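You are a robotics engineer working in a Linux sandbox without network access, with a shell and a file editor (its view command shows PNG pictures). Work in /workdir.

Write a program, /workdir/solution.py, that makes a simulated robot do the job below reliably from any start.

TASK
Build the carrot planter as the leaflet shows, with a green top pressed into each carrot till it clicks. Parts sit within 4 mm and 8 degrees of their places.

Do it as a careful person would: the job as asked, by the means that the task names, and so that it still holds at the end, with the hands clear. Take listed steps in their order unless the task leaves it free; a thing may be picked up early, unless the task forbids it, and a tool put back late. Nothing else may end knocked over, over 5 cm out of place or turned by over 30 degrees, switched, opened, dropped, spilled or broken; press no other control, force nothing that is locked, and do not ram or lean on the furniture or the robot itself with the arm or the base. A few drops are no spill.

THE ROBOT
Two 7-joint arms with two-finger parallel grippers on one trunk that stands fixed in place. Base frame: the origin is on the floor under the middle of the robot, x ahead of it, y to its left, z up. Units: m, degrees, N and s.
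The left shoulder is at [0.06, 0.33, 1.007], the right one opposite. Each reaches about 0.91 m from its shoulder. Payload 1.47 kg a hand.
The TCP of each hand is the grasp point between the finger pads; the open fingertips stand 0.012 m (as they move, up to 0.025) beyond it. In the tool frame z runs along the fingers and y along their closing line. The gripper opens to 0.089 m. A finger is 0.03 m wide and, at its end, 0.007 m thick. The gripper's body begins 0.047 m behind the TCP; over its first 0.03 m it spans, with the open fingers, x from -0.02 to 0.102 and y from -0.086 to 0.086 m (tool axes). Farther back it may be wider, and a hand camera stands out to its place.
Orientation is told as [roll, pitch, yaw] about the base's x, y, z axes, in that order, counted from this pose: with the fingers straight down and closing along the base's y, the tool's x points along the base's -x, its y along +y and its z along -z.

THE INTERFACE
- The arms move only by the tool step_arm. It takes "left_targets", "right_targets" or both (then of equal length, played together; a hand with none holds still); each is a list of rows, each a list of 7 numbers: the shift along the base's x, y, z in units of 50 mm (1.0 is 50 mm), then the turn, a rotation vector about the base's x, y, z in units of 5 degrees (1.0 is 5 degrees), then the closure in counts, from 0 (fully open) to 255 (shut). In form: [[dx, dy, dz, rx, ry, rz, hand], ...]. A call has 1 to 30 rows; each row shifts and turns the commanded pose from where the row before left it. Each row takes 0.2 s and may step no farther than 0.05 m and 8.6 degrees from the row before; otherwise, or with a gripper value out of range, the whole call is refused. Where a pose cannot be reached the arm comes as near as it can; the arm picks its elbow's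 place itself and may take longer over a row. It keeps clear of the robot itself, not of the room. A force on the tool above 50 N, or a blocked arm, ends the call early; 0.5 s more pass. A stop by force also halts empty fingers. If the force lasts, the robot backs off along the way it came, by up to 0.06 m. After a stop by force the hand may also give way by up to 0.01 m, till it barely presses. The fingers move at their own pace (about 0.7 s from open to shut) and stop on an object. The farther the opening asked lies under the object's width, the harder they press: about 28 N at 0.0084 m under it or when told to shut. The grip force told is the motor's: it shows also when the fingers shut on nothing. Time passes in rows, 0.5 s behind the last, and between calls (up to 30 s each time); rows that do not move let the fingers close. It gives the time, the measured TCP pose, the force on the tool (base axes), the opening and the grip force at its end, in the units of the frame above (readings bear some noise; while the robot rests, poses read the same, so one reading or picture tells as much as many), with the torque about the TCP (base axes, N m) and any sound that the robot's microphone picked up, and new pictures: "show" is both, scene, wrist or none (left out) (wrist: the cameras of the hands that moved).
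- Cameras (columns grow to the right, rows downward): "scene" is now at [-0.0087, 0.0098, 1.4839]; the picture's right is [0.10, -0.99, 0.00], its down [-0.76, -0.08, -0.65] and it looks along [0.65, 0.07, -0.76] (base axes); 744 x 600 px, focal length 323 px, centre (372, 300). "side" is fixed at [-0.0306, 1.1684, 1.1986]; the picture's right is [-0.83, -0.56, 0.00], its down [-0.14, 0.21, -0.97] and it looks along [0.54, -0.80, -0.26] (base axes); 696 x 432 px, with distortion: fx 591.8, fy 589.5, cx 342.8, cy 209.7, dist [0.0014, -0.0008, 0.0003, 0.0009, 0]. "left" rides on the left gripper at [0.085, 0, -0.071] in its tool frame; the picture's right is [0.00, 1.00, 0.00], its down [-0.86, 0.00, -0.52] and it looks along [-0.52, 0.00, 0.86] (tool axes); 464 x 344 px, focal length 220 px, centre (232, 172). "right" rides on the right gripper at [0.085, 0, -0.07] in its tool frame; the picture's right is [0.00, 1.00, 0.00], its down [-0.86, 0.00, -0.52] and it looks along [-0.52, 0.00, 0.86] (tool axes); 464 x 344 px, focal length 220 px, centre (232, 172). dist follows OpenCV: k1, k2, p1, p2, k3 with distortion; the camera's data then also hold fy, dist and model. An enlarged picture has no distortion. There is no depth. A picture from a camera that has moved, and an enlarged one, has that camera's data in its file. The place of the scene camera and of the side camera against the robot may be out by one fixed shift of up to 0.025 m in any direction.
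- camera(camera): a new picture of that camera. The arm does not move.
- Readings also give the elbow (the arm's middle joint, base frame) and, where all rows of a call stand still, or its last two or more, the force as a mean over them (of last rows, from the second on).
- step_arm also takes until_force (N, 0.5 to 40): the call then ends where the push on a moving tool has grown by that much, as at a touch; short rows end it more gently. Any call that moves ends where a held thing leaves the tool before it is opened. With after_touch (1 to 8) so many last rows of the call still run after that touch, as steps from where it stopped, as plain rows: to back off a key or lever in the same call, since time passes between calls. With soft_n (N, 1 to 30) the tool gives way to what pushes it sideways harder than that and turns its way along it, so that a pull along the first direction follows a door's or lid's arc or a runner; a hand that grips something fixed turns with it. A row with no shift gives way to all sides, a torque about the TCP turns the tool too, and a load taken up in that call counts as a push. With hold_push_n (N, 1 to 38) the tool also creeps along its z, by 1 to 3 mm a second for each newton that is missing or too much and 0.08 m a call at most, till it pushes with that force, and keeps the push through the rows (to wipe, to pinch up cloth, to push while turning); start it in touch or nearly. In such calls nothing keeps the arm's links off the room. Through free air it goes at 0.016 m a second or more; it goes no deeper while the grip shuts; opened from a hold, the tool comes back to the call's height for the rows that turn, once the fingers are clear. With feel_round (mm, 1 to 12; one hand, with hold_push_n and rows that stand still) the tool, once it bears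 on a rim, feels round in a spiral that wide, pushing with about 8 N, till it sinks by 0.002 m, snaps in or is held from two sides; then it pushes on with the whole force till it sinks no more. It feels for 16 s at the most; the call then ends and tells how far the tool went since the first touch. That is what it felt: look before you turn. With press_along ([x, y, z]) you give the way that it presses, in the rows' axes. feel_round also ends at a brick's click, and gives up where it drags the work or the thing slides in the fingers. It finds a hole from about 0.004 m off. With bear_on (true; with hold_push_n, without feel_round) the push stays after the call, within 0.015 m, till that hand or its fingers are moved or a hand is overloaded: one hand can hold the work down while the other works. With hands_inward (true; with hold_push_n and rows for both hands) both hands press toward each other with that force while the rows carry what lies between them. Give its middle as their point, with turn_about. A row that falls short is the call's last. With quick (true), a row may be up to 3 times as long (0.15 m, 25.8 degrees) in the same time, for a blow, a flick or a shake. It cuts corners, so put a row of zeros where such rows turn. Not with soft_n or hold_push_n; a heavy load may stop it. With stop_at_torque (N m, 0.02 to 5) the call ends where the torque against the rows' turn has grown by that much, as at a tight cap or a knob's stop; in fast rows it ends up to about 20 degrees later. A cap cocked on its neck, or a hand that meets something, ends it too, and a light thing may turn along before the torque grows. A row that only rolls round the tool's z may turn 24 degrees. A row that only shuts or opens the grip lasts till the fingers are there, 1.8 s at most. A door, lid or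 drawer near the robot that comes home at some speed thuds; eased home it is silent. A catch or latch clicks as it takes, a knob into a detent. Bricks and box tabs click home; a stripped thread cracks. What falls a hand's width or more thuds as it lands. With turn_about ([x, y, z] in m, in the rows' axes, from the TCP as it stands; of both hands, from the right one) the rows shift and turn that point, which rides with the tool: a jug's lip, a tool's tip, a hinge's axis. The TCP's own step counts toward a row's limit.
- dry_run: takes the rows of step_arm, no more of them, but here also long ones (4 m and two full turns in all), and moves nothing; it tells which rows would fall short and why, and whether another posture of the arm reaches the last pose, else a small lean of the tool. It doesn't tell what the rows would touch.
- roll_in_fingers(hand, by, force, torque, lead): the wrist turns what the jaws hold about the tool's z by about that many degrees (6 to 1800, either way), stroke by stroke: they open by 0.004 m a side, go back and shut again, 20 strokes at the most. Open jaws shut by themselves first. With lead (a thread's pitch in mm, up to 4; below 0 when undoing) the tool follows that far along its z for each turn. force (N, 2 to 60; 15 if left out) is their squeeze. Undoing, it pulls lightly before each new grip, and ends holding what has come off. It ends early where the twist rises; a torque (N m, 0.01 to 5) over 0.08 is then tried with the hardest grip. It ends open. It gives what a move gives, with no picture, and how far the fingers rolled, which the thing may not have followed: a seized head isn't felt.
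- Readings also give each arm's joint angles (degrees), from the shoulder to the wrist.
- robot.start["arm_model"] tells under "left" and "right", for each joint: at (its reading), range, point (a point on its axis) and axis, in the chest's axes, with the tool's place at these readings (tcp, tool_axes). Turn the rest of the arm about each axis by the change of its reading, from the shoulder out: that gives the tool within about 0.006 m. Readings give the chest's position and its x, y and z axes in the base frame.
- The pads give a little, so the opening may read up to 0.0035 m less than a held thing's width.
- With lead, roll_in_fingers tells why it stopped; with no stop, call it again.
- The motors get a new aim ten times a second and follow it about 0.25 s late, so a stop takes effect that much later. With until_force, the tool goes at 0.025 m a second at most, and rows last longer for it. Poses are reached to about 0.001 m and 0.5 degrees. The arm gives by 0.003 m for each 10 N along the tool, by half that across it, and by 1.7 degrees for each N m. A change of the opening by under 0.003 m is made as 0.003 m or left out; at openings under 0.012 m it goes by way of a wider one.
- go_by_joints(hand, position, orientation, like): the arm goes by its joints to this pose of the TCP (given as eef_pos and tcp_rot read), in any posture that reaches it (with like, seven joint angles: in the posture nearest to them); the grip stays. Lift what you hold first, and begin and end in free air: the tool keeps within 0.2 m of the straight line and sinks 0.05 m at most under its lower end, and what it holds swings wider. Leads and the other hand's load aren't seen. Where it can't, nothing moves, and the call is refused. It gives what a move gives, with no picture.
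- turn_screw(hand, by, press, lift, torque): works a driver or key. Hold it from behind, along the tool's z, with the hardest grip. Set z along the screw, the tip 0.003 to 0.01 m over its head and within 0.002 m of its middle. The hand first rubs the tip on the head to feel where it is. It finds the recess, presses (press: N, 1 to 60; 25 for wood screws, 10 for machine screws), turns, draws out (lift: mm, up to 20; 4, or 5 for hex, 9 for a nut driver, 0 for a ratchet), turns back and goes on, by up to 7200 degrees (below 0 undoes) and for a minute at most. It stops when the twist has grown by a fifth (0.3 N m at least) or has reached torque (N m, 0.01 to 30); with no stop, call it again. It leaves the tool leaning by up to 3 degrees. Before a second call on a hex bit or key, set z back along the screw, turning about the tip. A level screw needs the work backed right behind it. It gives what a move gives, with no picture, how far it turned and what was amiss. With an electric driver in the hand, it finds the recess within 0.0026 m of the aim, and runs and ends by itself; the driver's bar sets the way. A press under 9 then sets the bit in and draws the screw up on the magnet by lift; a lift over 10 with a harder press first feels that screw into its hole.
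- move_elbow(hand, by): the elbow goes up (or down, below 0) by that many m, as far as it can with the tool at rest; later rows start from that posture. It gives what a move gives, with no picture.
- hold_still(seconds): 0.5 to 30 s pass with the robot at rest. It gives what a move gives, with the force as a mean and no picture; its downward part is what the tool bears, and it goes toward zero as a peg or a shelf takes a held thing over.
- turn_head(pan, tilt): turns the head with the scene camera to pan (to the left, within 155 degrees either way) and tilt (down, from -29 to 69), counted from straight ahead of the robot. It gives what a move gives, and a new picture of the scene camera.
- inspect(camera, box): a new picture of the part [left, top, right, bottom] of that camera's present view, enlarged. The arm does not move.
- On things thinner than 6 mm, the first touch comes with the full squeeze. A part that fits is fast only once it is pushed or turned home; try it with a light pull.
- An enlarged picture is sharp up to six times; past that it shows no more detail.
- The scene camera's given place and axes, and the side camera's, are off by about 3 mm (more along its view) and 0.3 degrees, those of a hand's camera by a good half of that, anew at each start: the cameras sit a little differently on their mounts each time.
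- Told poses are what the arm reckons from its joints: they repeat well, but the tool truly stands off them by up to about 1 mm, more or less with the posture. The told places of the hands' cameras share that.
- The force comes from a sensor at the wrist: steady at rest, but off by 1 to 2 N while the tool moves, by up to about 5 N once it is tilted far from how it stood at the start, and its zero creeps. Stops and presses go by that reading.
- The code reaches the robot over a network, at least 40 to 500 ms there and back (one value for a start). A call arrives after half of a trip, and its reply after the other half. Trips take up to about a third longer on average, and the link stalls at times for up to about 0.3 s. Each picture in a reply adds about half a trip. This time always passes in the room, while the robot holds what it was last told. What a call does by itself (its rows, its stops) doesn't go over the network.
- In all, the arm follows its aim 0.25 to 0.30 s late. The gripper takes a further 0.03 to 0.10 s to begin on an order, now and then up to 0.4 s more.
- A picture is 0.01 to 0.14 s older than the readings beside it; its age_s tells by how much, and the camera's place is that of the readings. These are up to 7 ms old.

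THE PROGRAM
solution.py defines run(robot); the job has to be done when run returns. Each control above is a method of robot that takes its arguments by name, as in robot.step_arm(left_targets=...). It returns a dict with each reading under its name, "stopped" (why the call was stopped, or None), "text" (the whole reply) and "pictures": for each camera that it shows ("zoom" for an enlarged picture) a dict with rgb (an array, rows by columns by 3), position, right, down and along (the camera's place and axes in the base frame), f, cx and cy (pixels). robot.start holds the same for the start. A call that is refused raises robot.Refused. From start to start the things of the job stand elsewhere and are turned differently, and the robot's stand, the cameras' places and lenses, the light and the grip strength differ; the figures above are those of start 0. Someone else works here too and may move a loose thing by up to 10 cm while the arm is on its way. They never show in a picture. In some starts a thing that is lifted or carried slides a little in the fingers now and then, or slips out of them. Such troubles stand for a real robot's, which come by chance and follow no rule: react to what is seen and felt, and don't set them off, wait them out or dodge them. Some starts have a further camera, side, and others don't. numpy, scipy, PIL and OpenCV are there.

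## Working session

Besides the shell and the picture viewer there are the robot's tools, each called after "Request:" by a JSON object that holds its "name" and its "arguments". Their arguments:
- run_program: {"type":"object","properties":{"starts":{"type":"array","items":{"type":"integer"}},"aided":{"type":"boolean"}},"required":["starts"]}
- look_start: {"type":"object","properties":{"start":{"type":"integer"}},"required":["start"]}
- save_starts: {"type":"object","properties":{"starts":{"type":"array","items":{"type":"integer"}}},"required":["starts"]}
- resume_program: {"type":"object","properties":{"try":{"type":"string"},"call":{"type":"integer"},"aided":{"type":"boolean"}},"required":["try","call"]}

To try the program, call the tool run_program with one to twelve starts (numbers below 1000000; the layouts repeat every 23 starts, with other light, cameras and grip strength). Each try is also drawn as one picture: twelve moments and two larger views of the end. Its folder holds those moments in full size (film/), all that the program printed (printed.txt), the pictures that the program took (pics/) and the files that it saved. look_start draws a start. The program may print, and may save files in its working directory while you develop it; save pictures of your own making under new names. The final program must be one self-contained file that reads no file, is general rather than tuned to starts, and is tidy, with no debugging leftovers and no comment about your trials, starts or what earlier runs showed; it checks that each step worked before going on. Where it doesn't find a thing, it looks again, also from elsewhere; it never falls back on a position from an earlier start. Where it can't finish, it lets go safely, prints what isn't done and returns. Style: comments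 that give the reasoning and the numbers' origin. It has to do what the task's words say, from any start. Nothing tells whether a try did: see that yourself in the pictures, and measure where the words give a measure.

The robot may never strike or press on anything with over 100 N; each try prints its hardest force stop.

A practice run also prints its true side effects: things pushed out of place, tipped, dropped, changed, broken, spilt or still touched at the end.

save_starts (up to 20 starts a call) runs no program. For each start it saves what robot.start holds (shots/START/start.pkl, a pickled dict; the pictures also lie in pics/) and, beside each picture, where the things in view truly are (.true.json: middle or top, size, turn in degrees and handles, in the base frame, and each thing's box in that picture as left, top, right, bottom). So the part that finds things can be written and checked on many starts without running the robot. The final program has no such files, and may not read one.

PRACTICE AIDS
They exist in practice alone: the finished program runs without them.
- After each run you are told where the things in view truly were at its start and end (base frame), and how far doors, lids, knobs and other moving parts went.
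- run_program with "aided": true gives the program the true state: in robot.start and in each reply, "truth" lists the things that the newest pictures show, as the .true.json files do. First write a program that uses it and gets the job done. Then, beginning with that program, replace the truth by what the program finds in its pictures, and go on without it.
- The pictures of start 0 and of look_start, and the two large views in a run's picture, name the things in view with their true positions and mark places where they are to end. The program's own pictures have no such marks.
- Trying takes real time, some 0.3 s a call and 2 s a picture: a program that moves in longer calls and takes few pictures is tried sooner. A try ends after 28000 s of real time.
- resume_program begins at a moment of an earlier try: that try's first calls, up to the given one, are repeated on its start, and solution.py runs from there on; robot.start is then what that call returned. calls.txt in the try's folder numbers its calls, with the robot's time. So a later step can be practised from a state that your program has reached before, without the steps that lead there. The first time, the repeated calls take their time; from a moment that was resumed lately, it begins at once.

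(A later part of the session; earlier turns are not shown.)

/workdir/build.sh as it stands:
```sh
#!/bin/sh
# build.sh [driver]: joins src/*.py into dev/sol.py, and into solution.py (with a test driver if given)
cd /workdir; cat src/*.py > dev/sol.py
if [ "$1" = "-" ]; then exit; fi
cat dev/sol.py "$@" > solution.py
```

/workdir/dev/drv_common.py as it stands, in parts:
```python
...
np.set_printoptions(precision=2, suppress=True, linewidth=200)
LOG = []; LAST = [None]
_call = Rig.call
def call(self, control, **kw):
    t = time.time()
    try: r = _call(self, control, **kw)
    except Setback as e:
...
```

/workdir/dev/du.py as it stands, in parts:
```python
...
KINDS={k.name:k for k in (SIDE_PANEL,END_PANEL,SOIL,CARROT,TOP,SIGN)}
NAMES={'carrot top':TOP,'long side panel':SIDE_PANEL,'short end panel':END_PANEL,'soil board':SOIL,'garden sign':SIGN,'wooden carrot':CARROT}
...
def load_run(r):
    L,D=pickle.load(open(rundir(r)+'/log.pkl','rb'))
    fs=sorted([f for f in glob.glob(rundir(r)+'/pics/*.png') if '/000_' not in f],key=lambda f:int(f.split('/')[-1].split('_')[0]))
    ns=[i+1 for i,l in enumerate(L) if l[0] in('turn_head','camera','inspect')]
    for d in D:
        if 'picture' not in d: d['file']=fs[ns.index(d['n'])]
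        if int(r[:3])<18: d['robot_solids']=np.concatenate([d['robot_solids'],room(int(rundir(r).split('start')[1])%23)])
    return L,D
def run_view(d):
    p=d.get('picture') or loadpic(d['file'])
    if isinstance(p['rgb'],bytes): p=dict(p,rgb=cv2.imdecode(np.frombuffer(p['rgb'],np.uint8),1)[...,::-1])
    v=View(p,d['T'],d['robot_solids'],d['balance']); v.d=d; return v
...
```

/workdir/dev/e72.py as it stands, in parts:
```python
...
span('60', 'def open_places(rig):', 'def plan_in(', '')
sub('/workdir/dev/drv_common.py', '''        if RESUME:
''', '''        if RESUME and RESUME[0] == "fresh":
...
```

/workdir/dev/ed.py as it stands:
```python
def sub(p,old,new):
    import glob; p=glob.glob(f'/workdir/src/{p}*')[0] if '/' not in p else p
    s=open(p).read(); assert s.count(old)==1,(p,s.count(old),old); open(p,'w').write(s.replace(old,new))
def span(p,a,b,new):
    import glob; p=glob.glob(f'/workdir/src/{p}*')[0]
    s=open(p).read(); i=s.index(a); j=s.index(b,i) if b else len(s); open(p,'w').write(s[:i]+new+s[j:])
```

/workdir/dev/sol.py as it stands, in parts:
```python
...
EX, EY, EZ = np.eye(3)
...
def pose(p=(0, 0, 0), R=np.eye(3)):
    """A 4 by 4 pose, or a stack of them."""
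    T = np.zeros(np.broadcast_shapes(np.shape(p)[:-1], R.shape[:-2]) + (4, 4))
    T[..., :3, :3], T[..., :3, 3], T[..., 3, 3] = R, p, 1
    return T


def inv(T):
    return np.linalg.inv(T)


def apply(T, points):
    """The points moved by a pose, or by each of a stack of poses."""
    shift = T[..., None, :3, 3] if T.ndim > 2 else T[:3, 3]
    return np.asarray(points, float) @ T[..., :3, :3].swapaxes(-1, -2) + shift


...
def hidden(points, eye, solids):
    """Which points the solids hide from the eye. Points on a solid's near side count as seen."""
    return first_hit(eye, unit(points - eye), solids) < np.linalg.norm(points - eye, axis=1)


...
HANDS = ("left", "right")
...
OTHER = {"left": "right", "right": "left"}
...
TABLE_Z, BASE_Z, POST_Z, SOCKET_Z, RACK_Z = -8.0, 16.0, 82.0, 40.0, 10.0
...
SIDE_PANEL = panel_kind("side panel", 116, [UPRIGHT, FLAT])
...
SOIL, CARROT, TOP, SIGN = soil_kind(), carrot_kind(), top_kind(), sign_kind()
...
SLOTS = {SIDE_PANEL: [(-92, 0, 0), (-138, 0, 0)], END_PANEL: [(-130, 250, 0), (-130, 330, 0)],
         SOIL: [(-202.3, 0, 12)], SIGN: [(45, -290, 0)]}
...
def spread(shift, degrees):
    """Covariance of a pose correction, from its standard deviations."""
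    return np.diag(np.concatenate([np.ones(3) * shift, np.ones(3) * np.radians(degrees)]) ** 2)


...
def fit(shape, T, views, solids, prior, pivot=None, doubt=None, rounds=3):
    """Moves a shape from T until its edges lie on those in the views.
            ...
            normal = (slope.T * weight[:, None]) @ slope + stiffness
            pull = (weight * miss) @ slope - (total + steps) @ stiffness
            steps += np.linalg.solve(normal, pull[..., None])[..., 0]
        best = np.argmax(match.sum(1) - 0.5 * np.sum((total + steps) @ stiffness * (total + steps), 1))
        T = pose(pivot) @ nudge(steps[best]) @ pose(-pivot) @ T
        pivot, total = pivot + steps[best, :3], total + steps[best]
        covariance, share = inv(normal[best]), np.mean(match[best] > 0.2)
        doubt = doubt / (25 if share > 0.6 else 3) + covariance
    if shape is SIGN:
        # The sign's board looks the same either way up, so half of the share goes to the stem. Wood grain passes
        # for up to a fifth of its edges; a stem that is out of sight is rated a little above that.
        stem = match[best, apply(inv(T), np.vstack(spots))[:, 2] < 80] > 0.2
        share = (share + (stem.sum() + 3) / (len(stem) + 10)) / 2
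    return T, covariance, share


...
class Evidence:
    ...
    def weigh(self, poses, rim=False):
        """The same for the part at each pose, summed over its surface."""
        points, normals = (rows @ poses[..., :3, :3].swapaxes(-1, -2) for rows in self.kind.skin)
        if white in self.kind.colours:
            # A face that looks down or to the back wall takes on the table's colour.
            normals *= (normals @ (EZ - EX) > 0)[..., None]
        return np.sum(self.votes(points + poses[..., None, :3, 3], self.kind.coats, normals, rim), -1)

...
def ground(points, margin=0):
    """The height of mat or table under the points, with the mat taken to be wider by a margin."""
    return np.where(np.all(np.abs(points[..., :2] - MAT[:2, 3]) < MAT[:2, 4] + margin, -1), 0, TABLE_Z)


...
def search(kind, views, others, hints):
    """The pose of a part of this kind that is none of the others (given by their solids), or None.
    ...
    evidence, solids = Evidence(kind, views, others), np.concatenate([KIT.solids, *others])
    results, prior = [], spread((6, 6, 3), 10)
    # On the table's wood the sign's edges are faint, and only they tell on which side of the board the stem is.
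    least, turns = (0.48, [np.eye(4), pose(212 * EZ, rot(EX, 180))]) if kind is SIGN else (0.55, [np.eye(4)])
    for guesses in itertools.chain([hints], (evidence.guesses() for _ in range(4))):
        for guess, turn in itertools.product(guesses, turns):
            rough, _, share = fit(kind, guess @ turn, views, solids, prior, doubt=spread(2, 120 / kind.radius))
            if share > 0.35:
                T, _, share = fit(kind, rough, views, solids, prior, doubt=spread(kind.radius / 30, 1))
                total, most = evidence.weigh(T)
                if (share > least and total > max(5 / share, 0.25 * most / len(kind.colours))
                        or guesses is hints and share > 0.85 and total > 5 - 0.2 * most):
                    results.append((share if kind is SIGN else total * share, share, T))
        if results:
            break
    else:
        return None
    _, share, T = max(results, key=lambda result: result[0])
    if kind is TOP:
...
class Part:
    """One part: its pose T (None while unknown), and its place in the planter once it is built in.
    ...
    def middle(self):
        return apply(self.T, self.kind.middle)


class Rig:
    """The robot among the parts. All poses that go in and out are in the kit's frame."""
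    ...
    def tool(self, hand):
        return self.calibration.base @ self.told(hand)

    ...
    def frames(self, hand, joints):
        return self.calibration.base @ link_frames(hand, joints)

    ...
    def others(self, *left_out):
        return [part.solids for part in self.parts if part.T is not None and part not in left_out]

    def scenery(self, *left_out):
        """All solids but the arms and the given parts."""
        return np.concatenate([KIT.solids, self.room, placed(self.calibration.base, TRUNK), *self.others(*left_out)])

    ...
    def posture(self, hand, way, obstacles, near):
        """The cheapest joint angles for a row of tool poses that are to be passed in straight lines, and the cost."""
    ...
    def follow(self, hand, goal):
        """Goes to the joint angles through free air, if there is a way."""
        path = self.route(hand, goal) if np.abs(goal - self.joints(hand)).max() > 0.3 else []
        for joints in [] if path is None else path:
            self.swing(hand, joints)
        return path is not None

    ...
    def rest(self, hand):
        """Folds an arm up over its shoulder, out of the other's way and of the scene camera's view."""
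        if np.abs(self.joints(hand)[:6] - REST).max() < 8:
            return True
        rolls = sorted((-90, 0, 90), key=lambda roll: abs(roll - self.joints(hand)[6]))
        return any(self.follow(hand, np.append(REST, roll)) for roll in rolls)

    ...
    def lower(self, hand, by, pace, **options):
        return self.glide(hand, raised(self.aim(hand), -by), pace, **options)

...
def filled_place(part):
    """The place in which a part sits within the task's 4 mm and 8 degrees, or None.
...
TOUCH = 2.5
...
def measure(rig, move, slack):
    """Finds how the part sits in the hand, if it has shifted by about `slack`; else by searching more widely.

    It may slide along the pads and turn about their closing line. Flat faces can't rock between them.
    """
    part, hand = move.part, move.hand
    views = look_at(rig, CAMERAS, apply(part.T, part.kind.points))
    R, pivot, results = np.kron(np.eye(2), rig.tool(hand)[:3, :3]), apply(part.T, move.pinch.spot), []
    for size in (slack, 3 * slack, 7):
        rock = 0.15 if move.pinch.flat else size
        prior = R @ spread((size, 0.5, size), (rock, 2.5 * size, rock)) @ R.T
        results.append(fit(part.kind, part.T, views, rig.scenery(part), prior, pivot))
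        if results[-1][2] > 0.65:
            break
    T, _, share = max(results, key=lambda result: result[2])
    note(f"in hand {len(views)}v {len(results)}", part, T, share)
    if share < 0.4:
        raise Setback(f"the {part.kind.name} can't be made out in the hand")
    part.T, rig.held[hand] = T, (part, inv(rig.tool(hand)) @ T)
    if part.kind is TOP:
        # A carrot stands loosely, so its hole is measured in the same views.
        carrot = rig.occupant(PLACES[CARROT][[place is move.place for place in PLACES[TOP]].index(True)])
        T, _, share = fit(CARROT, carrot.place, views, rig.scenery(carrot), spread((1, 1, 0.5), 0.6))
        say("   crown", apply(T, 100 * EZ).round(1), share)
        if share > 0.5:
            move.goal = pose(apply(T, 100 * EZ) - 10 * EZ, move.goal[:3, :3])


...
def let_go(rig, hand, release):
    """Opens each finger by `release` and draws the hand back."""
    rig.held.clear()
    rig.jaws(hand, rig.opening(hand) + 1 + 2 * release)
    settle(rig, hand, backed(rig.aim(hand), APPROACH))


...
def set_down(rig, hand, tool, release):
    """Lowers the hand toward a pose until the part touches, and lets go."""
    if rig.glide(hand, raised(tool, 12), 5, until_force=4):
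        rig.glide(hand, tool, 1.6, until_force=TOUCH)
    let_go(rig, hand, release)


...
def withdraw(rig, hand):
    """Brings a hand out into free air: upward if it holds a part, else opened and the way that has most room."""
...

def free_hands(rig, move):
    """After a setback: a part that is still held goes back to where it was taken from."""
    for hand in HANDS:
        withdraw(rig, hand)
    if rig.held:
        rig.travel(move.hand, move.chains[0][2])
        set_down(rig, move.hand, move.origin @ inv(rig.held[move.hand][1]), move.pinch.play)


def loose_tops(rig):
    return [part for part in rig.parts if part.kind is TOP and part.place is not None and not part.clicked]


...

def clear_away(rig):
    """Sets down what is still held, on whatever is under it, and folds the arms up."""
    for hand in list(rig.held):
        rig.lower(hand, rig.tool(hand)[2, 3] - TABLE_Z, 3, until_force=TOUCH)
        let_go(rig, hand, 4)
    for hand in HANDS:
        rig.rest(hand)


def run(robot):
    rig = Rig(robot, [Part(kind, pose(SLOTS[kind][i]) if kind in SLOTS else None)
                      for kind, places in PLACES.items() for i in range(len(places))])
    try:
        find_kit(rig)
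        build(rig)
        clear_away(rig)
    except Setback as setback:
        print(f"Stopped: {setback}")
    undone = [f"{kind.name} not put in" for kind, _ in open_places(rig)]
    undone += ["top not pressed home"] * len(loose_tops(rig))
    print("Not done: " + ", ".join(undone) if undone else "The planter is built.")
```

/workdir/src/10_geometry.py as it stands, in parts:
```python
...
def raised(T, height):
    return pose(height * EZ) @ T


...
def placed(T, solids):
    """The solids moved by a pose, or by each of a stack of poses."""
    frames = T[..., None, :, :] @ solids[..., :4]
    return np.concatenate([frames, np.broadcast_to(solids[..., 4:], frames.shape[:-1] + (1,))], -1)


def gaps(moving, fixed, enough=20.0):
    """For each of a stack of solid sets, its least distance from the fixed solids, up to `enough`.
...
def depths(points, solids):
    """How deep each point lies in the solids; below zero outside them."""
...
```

```bash
cd /workdir/dev && cat > e86.py <<'E'
from ed import *
sub('40','''    if shape is SIGN:
        # The sign's board looks the same either way up, so half of the share goes to the stem. Wood grain passes
        # for up to a fifth of its edges; a stem that is out of sight is rated a little above that.
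        stem = match[best, apply(inv(T), np.vstack(spots))[:, 2] < 80] > 0.2
        share = (share + (stem.sum() + 3) / (len(stem) + 10)) / 2
    return T, covariance, share
''','''    _, y, z = apply(inv(T), np.vstack(spots)).T
    if shape is SIGN:
        # The sign's board looks the same either way up, so half of the share goes to the stem. Wood grain passes
        # for up to a fifth of its edges; a stem that is out of sight is rated a little above that.
        stem = match[best, z < 80] > 0.2
        share = (share + (stem.sum() + 3) / (len(stem) + 10)) / 2
    if shape is SIDE_PANEL:
        # Its long edges fit anywhere along its length, so half of the share goes to the ends, unless they are hidden.
        ends = match[best, np.abs(y) > 113.5] > 0.2
        share = (share + (ends.sum() + 10 * share) / (len(ends) + 10)) / 2
    return T, covariance, share


def fit_lengthwise(kind, T, views, solids, prior, pivot=None, doubt=None):
    """The pose and share of a fit. A side panel is also tried farther along, beyond the reach of a single fit."""
    T, _, share = fit(kind, T, views, solids, prior, pivot, doubt)
    if kind is SIDE_PANEL and share < 0.85:
        slid, _, slid_share = max((fit(kind, T @ pose(y * EY), views, solids, spread(2.5, 1))
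                                   for y in range(-63, 64, 7)), key=lambda result: result[2])
        # A post's edge may pass for the end of a panel in its groove, so only a clear gain counts.
        if slid_share > share + 0.08:
            return slid, slid_share
    return T, share
''')
sub('40','''                T, _, share = fit(kind, rough, views, solids, prior, doubt=spread(kind.radius / 30, 1))
                total, most = evidence.weigh(T)
                if (share > least''','''                T, share = fit_lengthwise(kind, rough, views, solids, prior, doubt=spread(kind.radius / 30, 1))
                (total, most), points = evidence.weigh(T), apply(T, kind.points)
                if np.max(ground(points, -3) - points[:, 2]) > 7:
                    continue
                if (share > least''')
sub('70','''        results.append(fit(part.kind, part.T, views, rig.scenery(part), prior, pivot))
        if results[-1][2] > 0.65:
            break
    T, _, share = max(results, key=lambda result: result[2])
''','''        results.append(fit_lengthwise(part.kind, part.T, views, rig.scenery(part), prior, pivot))
        if results[-1][1] > 0.65:
            break
    T, share = max(results, key=lambda result: result[1])
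''')
E
python e86.py && ../build.sh - && cat > c77.py <<'E'
# all stocks of aided dev runs: search each loose part of the given kinds again and compare with the truth
from du import *
def stocks(r):
    L,D=load_run(r); groups=[]
    for i in range(len(D)-2):
        if all(d['camera']=='scene' for d in D[i:i+3]) and D[i+2]['n']==D[i]['n']+2 and D[i-1]['camera']!='scene' and L[D[i-1]['n']-1][0]=='camera':
            j=i
            while j>0 and i-j<8 and L[D[j-1]['n']-1][0]=='camera': j-=1
            ds=D[j:i+3]; th={}
            for d in ds:
                t=L[d['n']-1][2].get('truth') or []
                for x in (t['things'] if isinstance(t,dict) else t):
                    if x['name'] in NAMES: th[x['name'],tuple(np.round(x['centre'],2))]=(NAMES[x['name']],apply(ds[-1]['base'],1000*np.array(x['centre'])))
            yield ds,list(th.values())
if __name__=='__main__':
  kinds=[KINDS[k] for k in sys.argv[1].split(',')]
  for r in sys.argv[3:]:
    for s,(ds,th) in enumerate(stocks(r)):
        if s<int(sys.argv[2]): continue
        views=[run_view(d) for d in ds]; parts=[Part(KINDS[k],T) for k,T in ds[-1]['parts']]
        rig=types.SimpleNamespace(parts=parts); o=f'{r[-3:]} {ds[-1]["n"]}:'; t=time.time()
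        for p in sorted(parts,key=lambda p:p.T is None):
            if p.kind not in kinds or filled_place(p) is not None and sys.argv[2]=='0': continue
            p.T=search(p.kind,views,Rig.others(rig,p),[p.T] if p.T is not None else [pose(x) for x in SLOTS.get(p.kind,())])
            o+=' none' if p.T is None else f' {p.middle.round()} e{min(np.linalg.norm(p.middle-c) for k,c in th if k is p.kind):.1f}'
        print(o,f'{time.time()-t:.0f}s',flush=True)
E
timeout 580 python c77.py "side panel" 1 051_start3 051_start10 051_start7 051_start16
```

```text
rt3 72: [-138.    0.   27.] e0.5 [-91.  -0.  27.] e0.7 5s
rt3 110: [-91.  -0.  28.] e0.8 [18.  5. 44.] e1.3 35s
t10 105: [27. 20. 44.] e0.9 [-115.   -1.   38.] e1.1 33s
t10 138: [27. 20. 44.] e0.9 [-84.  -2.  15.] e1.2 33s
t10 227: [-26.  19.  87.] e0.4 [32. 16. 45.] e7.2 41s
t10 359: [25. 20. 43.] e1.5 [-25.  20.  43.] e1.1 9s
t10 451: none [-25.  20.  43.] e1.1 34s
rt7 71: [-137.   -0.   28.] e0.6 [-138.   -0.   27.] e0.5 5s
rt7 133: [-66.   3.  17.] e1.0 [26. 20. 44.] e0.8 1s
rt7 213: [-25.  20.  44.] e1.3 [26. 20. 43.] e0.4 5s
rt7 315: [-25.  20.  43.] e1.3 [26. 20. 44.] e0.6 5s
t16 105: [27. 24. 44.] e3.8 [-121.    0.   38.] e0.4 33s
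t16 177: [26. 20. 43.] e0.5 [-26.  20.  44.] e1.0 9s
t16 246: [26. 20. 44.] e0.4 [-26.  20.  44.] e1.2 1s
t16 362: [27. 20. 43.] e0.5 [-26.  20.  44.] e0.7 9s
```

```bash
cd /workdir/dev && grep -n "def depths" -A12 ../src/10_geometry.py && cat > e87.py <<'E'
from ed import *
sub('40','''                if np.max(ground(points, -3) - points[:, 2]) > 7:
                    continue
''','''                # No part is sunk into the table, or is in the very place of another.
                if np.max(ground(points, -3) - points[:, 2]) > 7 or np.mean(depths(points, solids) > -1.5) > 0.85:
                    continue
''')
span('70','def free_hands','def loose_tops','''def set_down_here(rig, hand):
    """Sets a held part down on whatever is under it."""
    rig.lower(hand, rig.tool(hand)[2, 3] - TABLE_Z, 3, until_force=TOUCH)
    let_go(rig, hand, 4)


def free_hands(rig, move):
    """After a setback: a part that is still held goes back to where it was taken from, if there is a way."""
    for hand in HANDS:
        withdraw(rig, hand)
    for hand, (part, seat) in list(rig.held.items()):
        obstacles, (_, grasped, above) = rig.scenery(part), rig.frames(hand, move.chains[0])[4]
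        for _ in range(5):
            if gaps(placed(above @ seat, part.kind.solids), obstacles) < 5:
                above = raised(above, 20)
        chain, cost = rig.posture(hand, [above, grasped], obstacles, move.chains[0][2])
        rig.rest(OTHER[hand])
        if rig.follow(hand, chain[0] if cost < np.inf else move.chains[0][2]):
            set_down(rig, hand, move.origin @ inv(seat), move.pinch.play)
        else:
            set_down_here(rig, hand)


''')
span('70','def clear_away','def run(robot)','''def clear_away(rig):
    """Sets down what is still held and folds the arms up."""
    for hand in list(rig.held):
        set_down_here(rig, hand)
    for hand in HANDS:
        rig.rest(hand)


''')
E
python e87.py && ../build.sh - && timeout 580 python c77.py "side panel,end panel,soil board" 1 051_start7 051_start16
```

```text
132:def depths(points, solids):
133-    """How deep each point lies in the solids; below zero outside them."""
134-    deepest = -np.inf
135-    for solid in solids:
136-        beyond = np.abs((points - solid[:3, 3]) @ solid[:3, :3]) - solid[:3, 4]
137-        distance = np.linalg.norm(beyond.clip(min=0), axis=-1) + beyond.max(-1).clip(max=0)
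138-        deepest = np.maximum(deepest, solid[3, 4] - distance)
139-    return deepest
140-
141-
142-def first_hit(eye, rays, solids):
143-    """How far each ray from the eye gets before it meets a solid. Rounded solids count as square here."""
144-    reach = np.full(len(rays), 1e4)
rt7 71: [-137.   -0.   28.] e0.6 [-130.  250.   27.] e0.3 [-130.  330.   27.] e0.4 [-202.   -0.   16.] e0.7 [-66.   3.  17.] e1.1 11s
rt7 133: [-66.   3.  17.] e1.0 [26. 20. 44.] e0.8 [-130.  250.   27.] e0.2 [-130.  330.   27.] e0.3 [-202.   -0.   16.] e0.8 3s
rt7 213: [-25.  20.  44.] e1.3 [26. 20. 43.] e0.4 [-130.  250.   27.] e0.2 [-202.   -0.   16.] e0.7 [-130.  331.   28.] e0.6 6s
rt7 315: [-25.  20.  43.] e1.3 [26. 20. 44.] e0.6 [ -0. -98.  43.] e4.8 [  0. 143.  43.] e1.1 [-148.   -0.   15.] e0.7 9s
t16 105: [27. 24. 44.] e3.8 [-130.  250.   28.] e0.7 [-130.  330.   27.] e1.2 [-202.   -0.   16.] e1.2 [-121.    0.   38.] e0.4 30s
t16 177: [26. 20. 43.] e0.5 [-26.  20.  44.] e1.0 [-130.  250.   28.] e0.8 [-202.   -0.   16.] e1.1 [-20. 194.  15.] e1.0 12s
t16 246: [26. 20. 44.] e0.4 [-26.  20.  44.] e1.2 [  43. -284.  104.] e432.6 [-20. 194.  15.] e1.1 [-202.   -0.   16.] e0.7 6s
t16 362: [27. 20. 43.] e0.5 [-26.  20.  44.] e0.7 [ 10. 139.  44.] e10.3 [  -0. -102.   43.] e0.5 [-197.   -2.   16.] e1.1 18s
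```

```bash
cd /workdir && python - <<'E'
s=open('dev/drv_common.py').read()
s=s.replace('''LOG = []; LAST = [None]
''','''LOG = []; LAST = [None]
_print = print
def print(*a):
    with open("out.txt", "a") as f: _print(*a, file=f)
''')
open('dev/drv_common.py','w').write(s)
E
cat > dev/brief.sh <<'E'
#!/bin/sh
# brief.sh RUN: the moves and setbacks of each start of a dev run
for d in /workdir/runs/$1*; do echo "== ${d##*/}"; grep -vE '^  \[|^ +File|^ +[a-z~^]|^Trace|^$|TEXT|^calls' $d/out.txt | sed -E 's/ +/ /g; s/\. / /g; s/\.\]/]/g; s/ az.*slide/ sl/; s/ cost.*//' | uniq -c | sed 's/^ *1 //' | cut -c1-120; done
E
chmod +x dev/brief.sh; ./build.sh dev/drv_common.py dev/d7.py
```

```text
(no output)
```

Request:
{"name": "run_program", "arguments": {"starts": [3,0,1,2,4,5,6,8,9,11], "aided": true}}

```text
start 3: the program ran to its end; ended at 875 s after 571 calls; force stops 0; side effects: none; picture: runs/052_start3/film.png
truly, at the start (base frame, m): long side panel middle [0.514, 0.038, 0.775], turned -96.0 degrees; short end panel middle [0.501, 0.291, 0.775], turned -96.0 degrees; long side panel middle [0.468, 0.043, 0.775], turned -96.0 degrees; short end panel middle [0.509, 0.37, 0.775], turned -96.0 degrees; soil board middle [0.404, 0.049, 0.764], turned -96.0 degrees; wooden carrot middle [0.537, 0.229, 0.76], turned 6.0 degrees; wooden carrot middle [0.438, 0.412, 0.76], turned -151.0 degrees; wooden carrot middle [0.47, 0.352, 0.76], turned -28.0 degrees; wooden carrot middle [0.57, 0.273, 0.798], turned -85.0 degrees; wooden carrot middle [0.684, 0.545, 0.752], turned -67.0 degrees; garden sign middle [0.621, -0.264, 0.811], turned -96.0 degrees; carrot top middle [0.427, -0.232, 0.754], turned 161.0 degrees; carrot top middle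 [0.562, -0.327, 0.754], turned 151.0 degrees; carrot top middle [0.652, -0.345, 0.752], turned -33.0 degrees; carrot top middle [0.577, -0.258, 0.754], turned -40.0 degrees; carrot top middle [0.675, -0.225, 0.749], turned 168.0 degrees
truly, at the end (base frame, m): long side panel middle [0.581, 0.051, 0.791], turned 84.0 degrees; short end panel middle [0.596, -0.073, 0.791], turned -6.0 degrees; long side panel middle [0.633, 0.046, 0.791], turned -96.0 degrees; short end panel middle [0.619, 0.171, 0.791], turned 174.0 degrees; soil board middle [0.495, 0.035, 0.762], turned -103.0 degrees; wooden carrot middle [0.537, 0.229, 0.76], turned 6.0 degrees; wooden carrot middle [0.438, 0.412, 0.76], turned -151.0 degrees; wooden carrot middle [0.47, 0.352, 0.76], turned -28.0 degrees; wooden carrot middle [0.57, 0.273, 0.798], turned -85.0 degrees; wooden carrot middle [0.684, 0.545, 0.752], turned -67.0 degrees; garden sign middle [0.621, -0.264, 0.811], turned -96.0 degrees; carrot top middle [0.427, -0.232, 0.754], turned 161.0 degrees; carrot top middle [0.562, -0.327, 0.754], turned 151.0 degrees; carrot top middle [0.652, -0.345, 0.752], turned -33.0 degrees; carrot top middle [0.577, -0.258, 0.754], turned -40.0 degrees; carrot top middle [0.675, -0.225, 0.749], turned 168.0 degrees

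start 0: the program ran to its end; ended at 1403 s after 486 calls; force stops 0; side effects: none; picture: runs/052_start0/film.png
truly, at the start (base frame, m): long side panel middle [0.595, 0.117, 0.775], turned -90.0 degrees; short end panel middle [0.557, 0.367, 0.775], turned -90.0 degrees; long side panel middle [0.549, 0.117, 0.775], turned -90.0 degrees; short end panel middle [0.557, 0.447, 0.775], turned -90.0 degrees; soil board middle [0.485, 0.117, 0.764], turned -90.0 degrees; wooden carrot middle [0.702, 0.521, 0.76], turned -88.0 degrees; wooden carrot middle [0.844, 0.441, 0.752], turned -107.0 degrees; wooden carrot middle [0.476, 0.391, 0.76], turned 122.0 degrees; wooden carrot middle [0.477, 0.339, 0.76], turned 127.0 degrees; wooden carrot middle [0.587, 0.283, 0.76], turned 45.0 degrees; garden sign middle [0.731, -0.173, 0.811], turned -90.0 degrees; carrot top middle [0.767, -0.125, 0.753], turned 151.0 degrees; carrot top middle [0.687, -0.188, 0.754], turned -114.0 degrees; carrot top middle [0.758, -0.241, 0.754], turned -156.0 degrees; carrot top middle [0.537, -0.127, 0.754], turned -34.0 degrees; carrot top middle [0.535, -0.257, 0.754], turned -139.0 degrees
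truly, at the end (base frame, m): long side panel middle [0.715, 0.136, 0.791], turned 91.0 degrees; short end panel middle [0.557, 0.367, 0.775], turned -90.0 degrees; long side panel middle [0.63, 0.112, 0.764], turned -90.0 degrees; short end panel middle [0.557, 0.447, 0.775], turned -90.0 degrees; soil board middle [0.485, 0.117, 0.764], turned -90.0 degrees; wooden carrot middle [0.702, 0.521, 0.76], turned -88.0 degrees; wooden carrot middle [0.844, 0.441, 0.752], turned -107.0 degrees; wooden carrot middle [0.476, 0.391, 0.76], turned 122.0 degrees; wooden carrot middle [0.477, 0.339, 0.76], turned 127.0 degrees; wooden carrot middle [0.489, 0.594, 0.752], turned -109.0 degrees; garden sign middle [0.731, -0.173, 0.811], turned -90.0 degrees; carrot top middle [0.767, -0.125, 0.753], turned 151.0 degrees; carrot top middle [0.687, -0.188, 0.754], turned -114.0 degrees; carrot top middle [0.758, -0.241, 0.754], turned -156.0 degrees; carrot top middle [0.537, -0.127, 0.754], turned -34.0 degrees; carrot top middle [0.535, -0.257, 0.754], turned -139.0 degrees

start 1: the program ran to its end; ended at 1356 s after 530 calls; force stops 0; side effects: none; picture: runs/052_start1/film.png
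truly, at the start (base frame, m): long side panel middle [0.593, -0.004, 0.775], turned -89.0 degrees; short end panel middle [0.55, 0.245, 0.775], turned -89.0 degrees; long side panel middle [0.547, -0.005, 0.775], turned -89.0 degrees; short end panel middle [0.549, 0.325, 0.775], turned -89.0 degrees; soil board middle [0.483, -0.006, 0.764], turned -89.0 degrees; wooden carrot middle [0.866, 0.388, 0.752], turned -27.0 degrees; wooden carrot middle [0.496, 0.389, 0.76], turned 127.0 degrees; wooden carrot middle [0.585, 0.362, 0.76], turned -2.0 degrees; wooden carrot middle [0.497, 0.183, 0.76], turned -73.0 degrees; wooden carrot middle [0.8, 0.213, 0.752], turned -21.0 degrees; garden sign middle [0.736, -0.291, 0.811], turned -89.0 degrees; carrot top middle [0.684, -0.349, 0.754], turned 25.0 degrees; carrot top middle [0.782, -0.261, 0.75], turned -36.0 degrees; carrot top middle [0.79, -0.32, 0.75], turned -86.0 degrees; carrot top middle [0.702, -0.303, 0.754], turned -27.0 degrees; carrot top middle [0.54, -0.311, 0.754], turned -177.0 degrees
truly, at the end (base frame, m): long side panel middle [0.657, 0.017, 0.791], turned -89.0 degrees; short end panel middle [0.682, 0.14, 0.791], turned -179.0 degrees; long side panel middle [0.709, 0.017, 0.791], turned -89.0 degrees; short end panel middle [0.686, -0.106, 0.791], turned -179.0 degrees; soil board middle [0.683, 0.018, 0.822], turned 91.0 degrees; wooden carrot middle [0.866, 0.388, 0.752], turned -27.0 degrees; wooden carrot middle [0.495, 0.39, 0.76], turned 126.0 degrees; wooden carrot middle [0.584, 0.362, 0.76], turned -3.0 degrees; wooden carrot middle [0.495, 0.183, 0.76], turned -73.0 degrees; wooden carrot middle [0.8, 0.213, 0.752], turned -21.0 degrees; garden sign middle [0.731, -0.292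, 0.811], turned -89.0 degrees; carrot top middle [0.678, -0.35, 0.754], turned 25.0 degrees; carrot top middle [0.781, -0.261, 0.75], turned -37.0 degrees; carrot top middle [0.787, -0.32, 0.75], turned -85.0 degrees; carrot top middle [0.697, -0.303, 0.754], turned -27.0 degrees; carrot top middle [0.535, -0.311, 0.754], turned -177.0 degrees

start 2: the program ran to its end; ended at 610 s after 331 calls; force stops 0; side effects: none; picture: runs/052_start2/film.png
truly, at the start (base frame, m): long side panel middle [0.624, 0.126, 0.775], turned -87.0 degrees; short end panel middle [0.572, 0.374, 0.775], turned -87.0 degrees; long side panel middle [0.578, 0.124, 0.775], turned -87.0 degrees; short end panel middle [0.568, 0.454, 0.775], turned -87.0 degrees; soil board middle [0.514, 0.12, 0.764], turned -87.0 degrees; wooden carrot middle [0.464, 0.29, 0.76], turned 48.0 degrees; wooden carrot middle [0.469, 0.416, 0.76], turned -85.0 degrees; wooden carrot middle [0.483, 0.476, 0.76], turned -122.0 degrees; wooden carrot middle [0.61, 0.376, 0.76], turned 165.0 degrees; wooden carrot middle [0.603, 0.65, 0.752], turned 80.0 degrees; garden sign middle [0.776, -0.156, 0.811], turned -87.0 degrees; carrot top middle [0.828, -0.144, 0.75], turned -119.0 degrees; carrot top middle [0.589, -0.203, 0.754], turned -14.0 degrees; carrot top middle [0.857, -0.215, 0.746], turned 123.0 degrees; carrot top middle [0.725, -0.217, 0.754], turned 166.0 degrees; carrot top middle [0.581, -0.136, 0.754], turned -20.0 degrees
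truly, at the end (base frame, m): long side panel middle [0.741, 0.153, 0.791], turned 93.0 degrees; short end panel middle [0.721, 0.029, 0.791], turned 3.0 degrees; long side panel middle [0.688, 0.15, 0.791], turned -87.0 degrees; short end panel middle [0.707, 0.274, 0.791], turned -177.0 degrees; soil board middle [0.714, 0.151, 0.822], turned -87.0 degrees; wooden carrot middle [0.464, 0.29, 0.76], turned 48.0 degrees; wooden carrot middle [0.469, 0.416, 0.76], turned -85.0 degrees; wooden carrot middle [0.483, 0.476, 0.76], turned -122.0 degrees; wooden carrot middle [0.61, 0.376, 0.76], turned 165.0 degrees; wooden carrot middle [0.603, 0.65, 0.752], turned 80.0 degrees; garden sign middle [0.776, -0.156, 0.811], turned -87.0 degrees; carrot top middle [0.828, -0.144, 0.75], turned -119.0 degrees; carrot top middle [0.589, -0.203, 0.754], turned -14.0 degrees; carrot top middle [0.857, -0.215, 0.746], turned 123.0 degrees; carrot top middle [0.725, -0.217, 0.754], turned 166.0 degrees; carrot top middle [0.581, -0.136, 0.754], turned -20.0 degrees

start 4: the program ran to its end; ended at 487 s after 313 calls; force stops 0; side effects: none; picture: runs/052_start4/film.png
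truly, at the start (base frame, m): long side panel middle [0.603, 0.065, 0.775], turned -95.0 degrees; short end panel middle [0.589, 0.317, 0.775], turned -95.0 degrees; long side panel middle [0.557, 0.069, 0.775], turned -95.0 degrees; short end panel middle [0.596, 0.397, 0.775], turned -95.0 degrees; soil board middle [0.494, 0.075, 0.764], turned -95.0 degrees; wooden carrot middle [0.743, 0.566, 0.752], turned -50.0 degrees; wooden carrot middle [0.502, 0.405, 0.76], turned -81.0 degrees; wooden carrot middle [0.657, 0.436, 0.76], turned -8.0 degrees; wooden carrot middle [0.472, 0.288, 0.76], turned 38.0 degrees; wooden carrot middle [0.796, 0.291, 0.76], turned 176.0 degrees; garden sign middle [0.712, -0.237, 0.811], turned -95.0 degrees; carrot top middle [0.671, -0.215, 0.754], turned 19.0 degrees; carrot top middle [0.653, -0.31, 0.754], turned 130.0 degrees; carrot top middle [0.694, -0.304, 0.754], turned 140.0 degrees; carrot top middle [0.755, -0.254, 0.75], turned -27.0 degrees; carrot top middle [0.503, -0.264, 0.754], turned -103.0 degrees
truly, at the end (base frame, m): long side panel middle [0.671, 0.078, 0.791], turned 85.0 degrees; short end panel middle [0.709, 0.199, 0.791], turned -5.0 degrees; long side panel middle [0.723, 0.074, 0.791], turned -95.0 degrees; short end panel middle [0.685, -0.046, 0.791], turned 174.0 degrees; soil board middle [0.697, 0.076, 0.822], turned -95.0 degrees; wooden carrot middle [0.743, 0.566, 0.752], turned -50.0 degrees; wooden carrot middle [0.502, 0.405, 0.76], turned -81.0 degrees; wooden carrot middle [0.657, 0.436, 0.76], turned -8.0 degrees; wooden carrot middle [0.472, 0.288, 0.76], turned 38.0 degrees; wooden carrot middle [0.796, 0.291, 0.76], turned 176.0 degrees; garden sign middle [0.712, -0.237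, 0.811], turned -95.0 degrees; carrot top middle [0.671, -0.215, 0.754], turned 19.0 degrees; carrot top middle [0.653, -0.31, 0.754], turned 130.0 degrees; carrot top middle [0.694, -0.304, 0.754], turned 140.0 degrees; carrot top middle [0.755, -0.254, 0.75], turned -27.0 degrees; carrot top middle [0.503, -0.264, 0.754], turned -103.0 degrees

start 5: the program ran to its end; ended at 604 s after 322 calls; force stops 0; side effects: none; picture: runs/052_start5/film.png
truly, at the start (base frame, m): long side panel middle [0.563, 0.07, 0.775], turned -95.0 degrees; short end panel middle [0.551, 0.322, 0.775], turned -95.0 degrees; long side panel middle [0.517, 0.074, 0.775], turned -95.0 degrees; short end panel middle [0.556, 0.415, 0.78], turned -95.0 degrees; soil board middle [0.454, 0.079, 0.764], turned -95.0 degrees; wooden carrot middle [0.519, 0.354, 0.766], turned -71.0 degrees; wooden carrot middle [0.643, 0.488, 0.757], turned 167.0 degrees; wooden carrot middle [0.614, 0.348, 0.76], turned -18.0 degrees; wooden carrot middle [0.829, 0.357, 0.752], turned 130.0 degrees; wooden carrot middle [0.458, 0.347, 0.76], turned -72.0 degrees; garden sign middle [0.674, -0.231, 0.811], turned -95.0 degrees; carrot top middle [0.62, -0.316, 0.754], turned 120.0 degrees; carrot top middle [0.717, -0.205, 0.752], turned -100.0 degrees; carrot top middle [0.629, -0.181, 0.754], turned -18.0 degrees; carrot top middle [0.628, -0.236, 0.754], turned -25.0 degrees; carrot top middle [0.718, -0.296, 0.751], turned 33.0 degrees
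truly, at the end (base frame, m): long side panel middle [0.682, 0.079, 0.791], turned -95.0 degrees; short end panel middle [0.646, -0.041, 0.791], turned -5.0 degrees; long side panel middle [0.631, 0.084, 0.791], turned 85.0 degrees; short end panel middle [0.667, 0.204, 0.791], turned -5.0 degrees; soil board middle [0.656, 0.081, 0.822], turned 85.0 degrees; wooden carrot middle [0.519, 0.354, 0.766], turned -72.0 degrees; wooden carrot middle [0.643, 0.488, 0.757], turned 167.0 degrees; wooden carrot middle [0.614, 0.348, 0.76], turned -18.0 degrees; wooden carrot middle [0.829, 0.357, 0.752], turned 130.0 degrees; wooden carrot middle [0.458, 0.347, 0.76], turned -72.0 degrees; garden sign middle [0.674, -0.231, 0.811], turned -95.0 degrees; carrot top middle [0.62, -0.316, 0.754], turned 120.0 degrees; carrot top middle [0.717, -0.205, 0.752], turned -100.0 degrees; carrot top middle [0.629, -0.181, 0.754], turned -18.0 degrees; carrot top middle [0.628, -0.236, 0.754], turned -25.0 degrees; carrot top middle [0.718, -0.296, 0.751], turned 33.0 degrees

start 6: the program ran to its end; ended at 874 s after 439 calls; force stops 0; side effects: none; picture: runs/052_start6/film.png
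truly, at the start (base frame, m): long side panel middle [0.509, 0.0, 0.775], turned -83.0 degrees; short end panel middle [0.441, 0.243, 0.775], turned -83.0 degrees; long side panel middle [0.464, -0.006, 0.775], turned -83.0 degrees; short end panel middle [0.432, 0.322, 0.775], turned -83.0 degrees; soil board middle [0.4, -0.014, 0.764], turned -83.0 degrees; wooden carrot middle [0.364, 0.359, 0.76], turned -64.0 degrees; wooden carrot middle [0.536, 0.523, 0.752], turned 53.0 degrees; wooden carrot middle [0.491, 0.245, 0.76], turned 34.0 degrees; wooden carrot middle [0.417, 0.168, 0.76], turned -149.0 degrees; wooden carrot middle [0.368, 0.161, 0.76], turned -127.0 degrees; garden sign middle [0.681, -0.272, 0.811], turned -83.0 degrees; carrot top middle [0.642, -0.288, 0.754], turned -9.0 degrees; carrot top middle [0.645, -0.235, 0.754], turned -65.0 degrees; carrot top middle [0.734, -0.218, 0.748], turned 59.0 degrees; carrot top middle [0.525, -0.276, 0.78], turned -83.0 degrees; carrot top middle [0.705, -0.345, 0.754], turned 45.0 degrees
truly, at the end (base frame, m): long side panel middle [0.624, 0.033, 0.791], turned -83.0 degrees; short end panel middle [0.613, -0.092, 0.791], turned -173.0 degrees; long side panel middle [0.573, 0.027, 0.791], turned -83.0 degrees; short end panel middle [0.584, 0.153, 0.791], turned 7.0 degrees; soil board middle [0.598, 0.031, 0.822], turned -83.0 degrees; wooden carrot middle [0.364, 0.359, 0.76], turned -64.0 degrees; wooden carrot middle [0.536, 0.523, 0.752], turned 53.0 degrees; wooden carrot middle [0.491, 0.245, 0.76], turned 34.0 degrees; wooden carrot middle [0.417, 0.168, 0.76], turned -149.0 degrees; wooden carrot middle [0.368, 0.161, 0.76], turned -127.0 degrees; garden sign middle [0.681, -0.272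, 0.811], turned -83.0 degrees; carrot top middle [0.642, -0.288, 0.754], turned -9.0 degrees; carrot top middle [0.645, -0.235, 0.754], turned -65.0 degrees; carrot top middle [0.734, -0.218, 0.748], turned 59.0 degrees; carrot top middle [0.705, -0.345, 0.754], turned 45.0 degrees; planter frame middle [0.601, 0.011, 0.789], turned -83.0 degrees

start 8: the program ran to its end; ended at 485 s after 317 calls; force stops 0; side effects: none; picture: runs/052_start8/film.png
truly, at the start (base frame, m): long side panel middle [0.493, -0.079, 0.775], turned -96.0 degrees; short end panel middle [0.48, 0.173, 0.775], turned -96.0 degrees; long side panel middle [0.447, -0.075, 0.775], turned -96.0 degrees; short end panel middle [0.487, 0.253, 0.775], turned -96.0 degrees; soil board middle [0.384, -0.069, 0.764], turned -96.0 degrees; wooden carrot middle [0.392, 0.136, 0.76], turned -156.0 degrees; wooden carrot middle [0.528, 0.195, 0.76], turned 156.0 degrees; wooden carrot middle [0.73, 0.277, 0.754], turned 132.0 degrees; wooden carrot middle [0.726, 0.22, 0.754], turned -49.0 degrees; wooden carrot middle [0.445, 0.222, 0.76], turned -23.0 degrees; garden sign middle [0.601, -0.381, 0.811], turned -96.0 degrees; carrot top middle [0.407, -0.348, 0.754], turned -49.0 degrees; carrot top middle [0.652, -0.466, 0.746], turned -13.0 degrees; carrot top middle [0.634, -0.422, 0.752], turned 78.0 degrees; carrot top middle [0.565, -0.343, 0.754], turned -71.0 degrees; carrot top middle [0.551, -0.462, 0.754], turned 120.0 degrees
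truly, at the end (base frame, m): long side panel middle [0.612, -0.071, 0.791], turned -96.0 degrees; short end panel middle [0.575, -0.19, 0.791], turned -6.0 degrees; long side panel middle [0.561, -0.066, 0.791], turned -96.0 degrees; short end panel middle [0.599, 0.054, 0.791], turned 174.0 degrees; soil board middle [0.587, -0.068, 0.822], turned -96.0 degrees; wooden carrot middle [0.392, 0.136, 0.76], turned -156.0 degrees; wooden carrot middle [0.528, 0.195, 0.76], turned 156.0 degrees; wooden carrot middle [0.73, 0.277, 0.754], turned 132.0 degrees; wooden carrot middle [0.726, 0.22, 0.754], turned -49.0 degrees; wooden carrot middle [0.445, 0.222, 0.76], turned -23.0 degrees; garden sign middle [0.601, -0.381, 0.811], turned -96.0 degrees; carrot top middle [0.407, -0.348, 0.754], turned -49.0 degrees; carrot top middle [0.652, -0.466, 0.746], turned -13.0 degrees; carrot top middle [0.634, -0.422, 0.752], turned 78.0 degrees; carrot top middle [0.565, -0.343, 0.754], turned -71.0 degrees; carrot top middle [0.551, -0.462, 0.754], turned 120.0 degrees

start 9: the program ran to its end; ended at 591 s after 354 calls; force stops 0; side effects: none; picture: runs/052_start9/film.png
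truly, at the start (base frame, m): long side panel middle [0.608, -0.093, 0.775], turned -96.0 degrees; short end panel middle [0.596, 0.159, 0.775], turned -96.0 degrees; long side panel middle [0.563, -0.088, 0.775], turned -96.0 degrees; short end panel middle [0.604, 0.239, 0.775], turned -96.0 degrees; soil board middle [0.499, -0.082, 0.764], turned -96.0 degrees; wooden carrot middle [0.56, 0.286, 0.76], turned -157.0 degrees; wooden carrot middle [0.631, 0.222, 0.76], turned 12.0 degrees; wooden carrot middle [0.482, 0.148, 0.76], turned 104.0 degrees; wooden carrot middle [0.666, 0.179, 0.76], turned -12.0 degrees; wooden carrot middle [0.654, 0.386, 0.752], turned 120.0 degrees; garden sign middle [0.715, -0.396, 0.811], turned -96.0 degrees; carrot top middle [0.63, -0.342, 0.78], turned -96.0 degrees; carrot top middle [0.671, -0.407, 0.754], turned -165.0 degrees; carrot top middle [0.618, -0.461, 0.78], turned -96.0 degrees; carrot top middle [0.765, -0.351, 0.751], turned 143.0 degrees; carrot top middle [0.67, -0.454, 0.754], turned -54.0 degrees
truly, at the end (base frame, m): long side panel middle [0.676, -0.079, 0.791], turned -96.0 degrees; short end panel middle [0.69, -0.204, 0.791], turned 174.0 degrees; long side panel middle [0.727, -0.084, 0.791], turned 84.0 degrees; short end panel middle [0.715, 0.04, 0.791], turned -6.0 degrees; soil board middle [0.702, -0.082, 0.822], turned 84.0 degrees; wooden carrot middle [0.56, 0.286, 0.76], turned -157.0 degrees; wooden carrot middle [0.631, 0.222, 0.76], turned 12.0 degrees; wooden carrot middle [0.482, 0.148, 0.76], turned 104.0 degrees; wooden carrot middle [0.666, 0.179, 0.76], turned -12.0 degrees; wooden carrot middle [0.654, 0.386, 0.752], turned 120.0 degrees; garden sign middle [0.715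, -0.396, 0.811], turned -96.0 degrees; carrot top middle [0.63, -0.342, 0.78], turned -96.0 degrees; carrot top middle [0.671, -0.407, 0.754], turned -165.0 degrees; carrot top middle [0.618, -0.461, 0.78], turned -96.0 degrees; carrot top middle [0.765, -0.351, 0.751], turned 143.0 degrees; carrot top middle [0.67, -0.454, 0.754], turned -54.0 degrees

start 11: the program ran to its end; ended at 741 s after 407 calls; force stops 0; side effects: none; picture: runs/052_start11/film.png
truly, at the start (base frame, m): long side panel middle [0.509, 0.065, 0.775], turned -94.0 degrees; short end panel middle [0.487, 0.317, 0.775], turned -94.0 degrees; long side panel middle [0.463, 0.068, 0.775], turned -94.0 degrees; short end panel middle [0.492, 0.397, 0.775], turned -94.0 degrees; soil board middle [0.399, 0.072, 0.764], turned -94.0 degrees; wooden carrot middle [0.433, 0.334, 0.76], turned -139.0 degrees; wooden carrot middle [0.539, 0.396, 0.76], turned 18.0 degrees; wooden carrot middle [0.513, 0.234, 0.762], turned -171.0 degrees; wooden carrot middle [0.459, 0.452, 0.76], turned -36.0 degrees; wooden carrot middle [0.743, 0.454, 0.752], turned -145.0 degrees; garden sign middle [0.628, -0.233, 0.811], turned -94.0 degrees; carrot top middle [0.677, -0.239, 0.749], turned -4.0 degrees; carrot top middle [0.698, -0.195, 0.746], turned 113.0 degrees; carrot top middle [0.437, -0.236, 0.754], turned -12.0 degrees; carrot top middle [0.696, -0.283, 0.746], turned 70.0 degrees; carrot top middle [0.427, -0.304, 0.754], turned -130.0 degrees
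truly, at the end (base frame, m): long side panel middle [0.628, 0.078, 0.791], turned -94.0 degrees; short end panel middle [0.595, -0.044, 0.791], turned 177.0 degrees; long side panel middle [0.577, 0.081, 0.791], turned -94.0 degrees; short end panel middle [0.61, 0.202, 0.791], turned -3.0 degrees; soil board middle [0.602, 0.079, 0.822], turned 86.0 degrees; wooden carrot middle [0.433, 0.334, 0.76], turned -139.0 degrees; wooden carrot middle [0.539, 0.396, 0.76], turned 18.0 degrees; wooden carrot middle [0.511, 0.235, 0.762], turned -171.0 degrees; wooden carrot middle [0.459, 0.452, 0.76], turned -36.0 degrees; wooden carrot middle [0.743, 0.454, 0.752], turned -145.0 degrees; garden sign middle [0.628, -0.233, 0.811], turned -94.0 degrees; carrot top middle [0.677, -0.239, 0.749], turned -4.0 degrees; carrot top middle [0.698, -0.195, 0.746], turned 113.0 degrees; carrot top middle [0.437, -0.236, 0.754], turned -12.0 degrees; carrot top middle [0.696, -0.283, 0.746], turned 70.0 degrees; carrot top middle [0.427, -0.304, 0.754], turned -130.0 degrees
```

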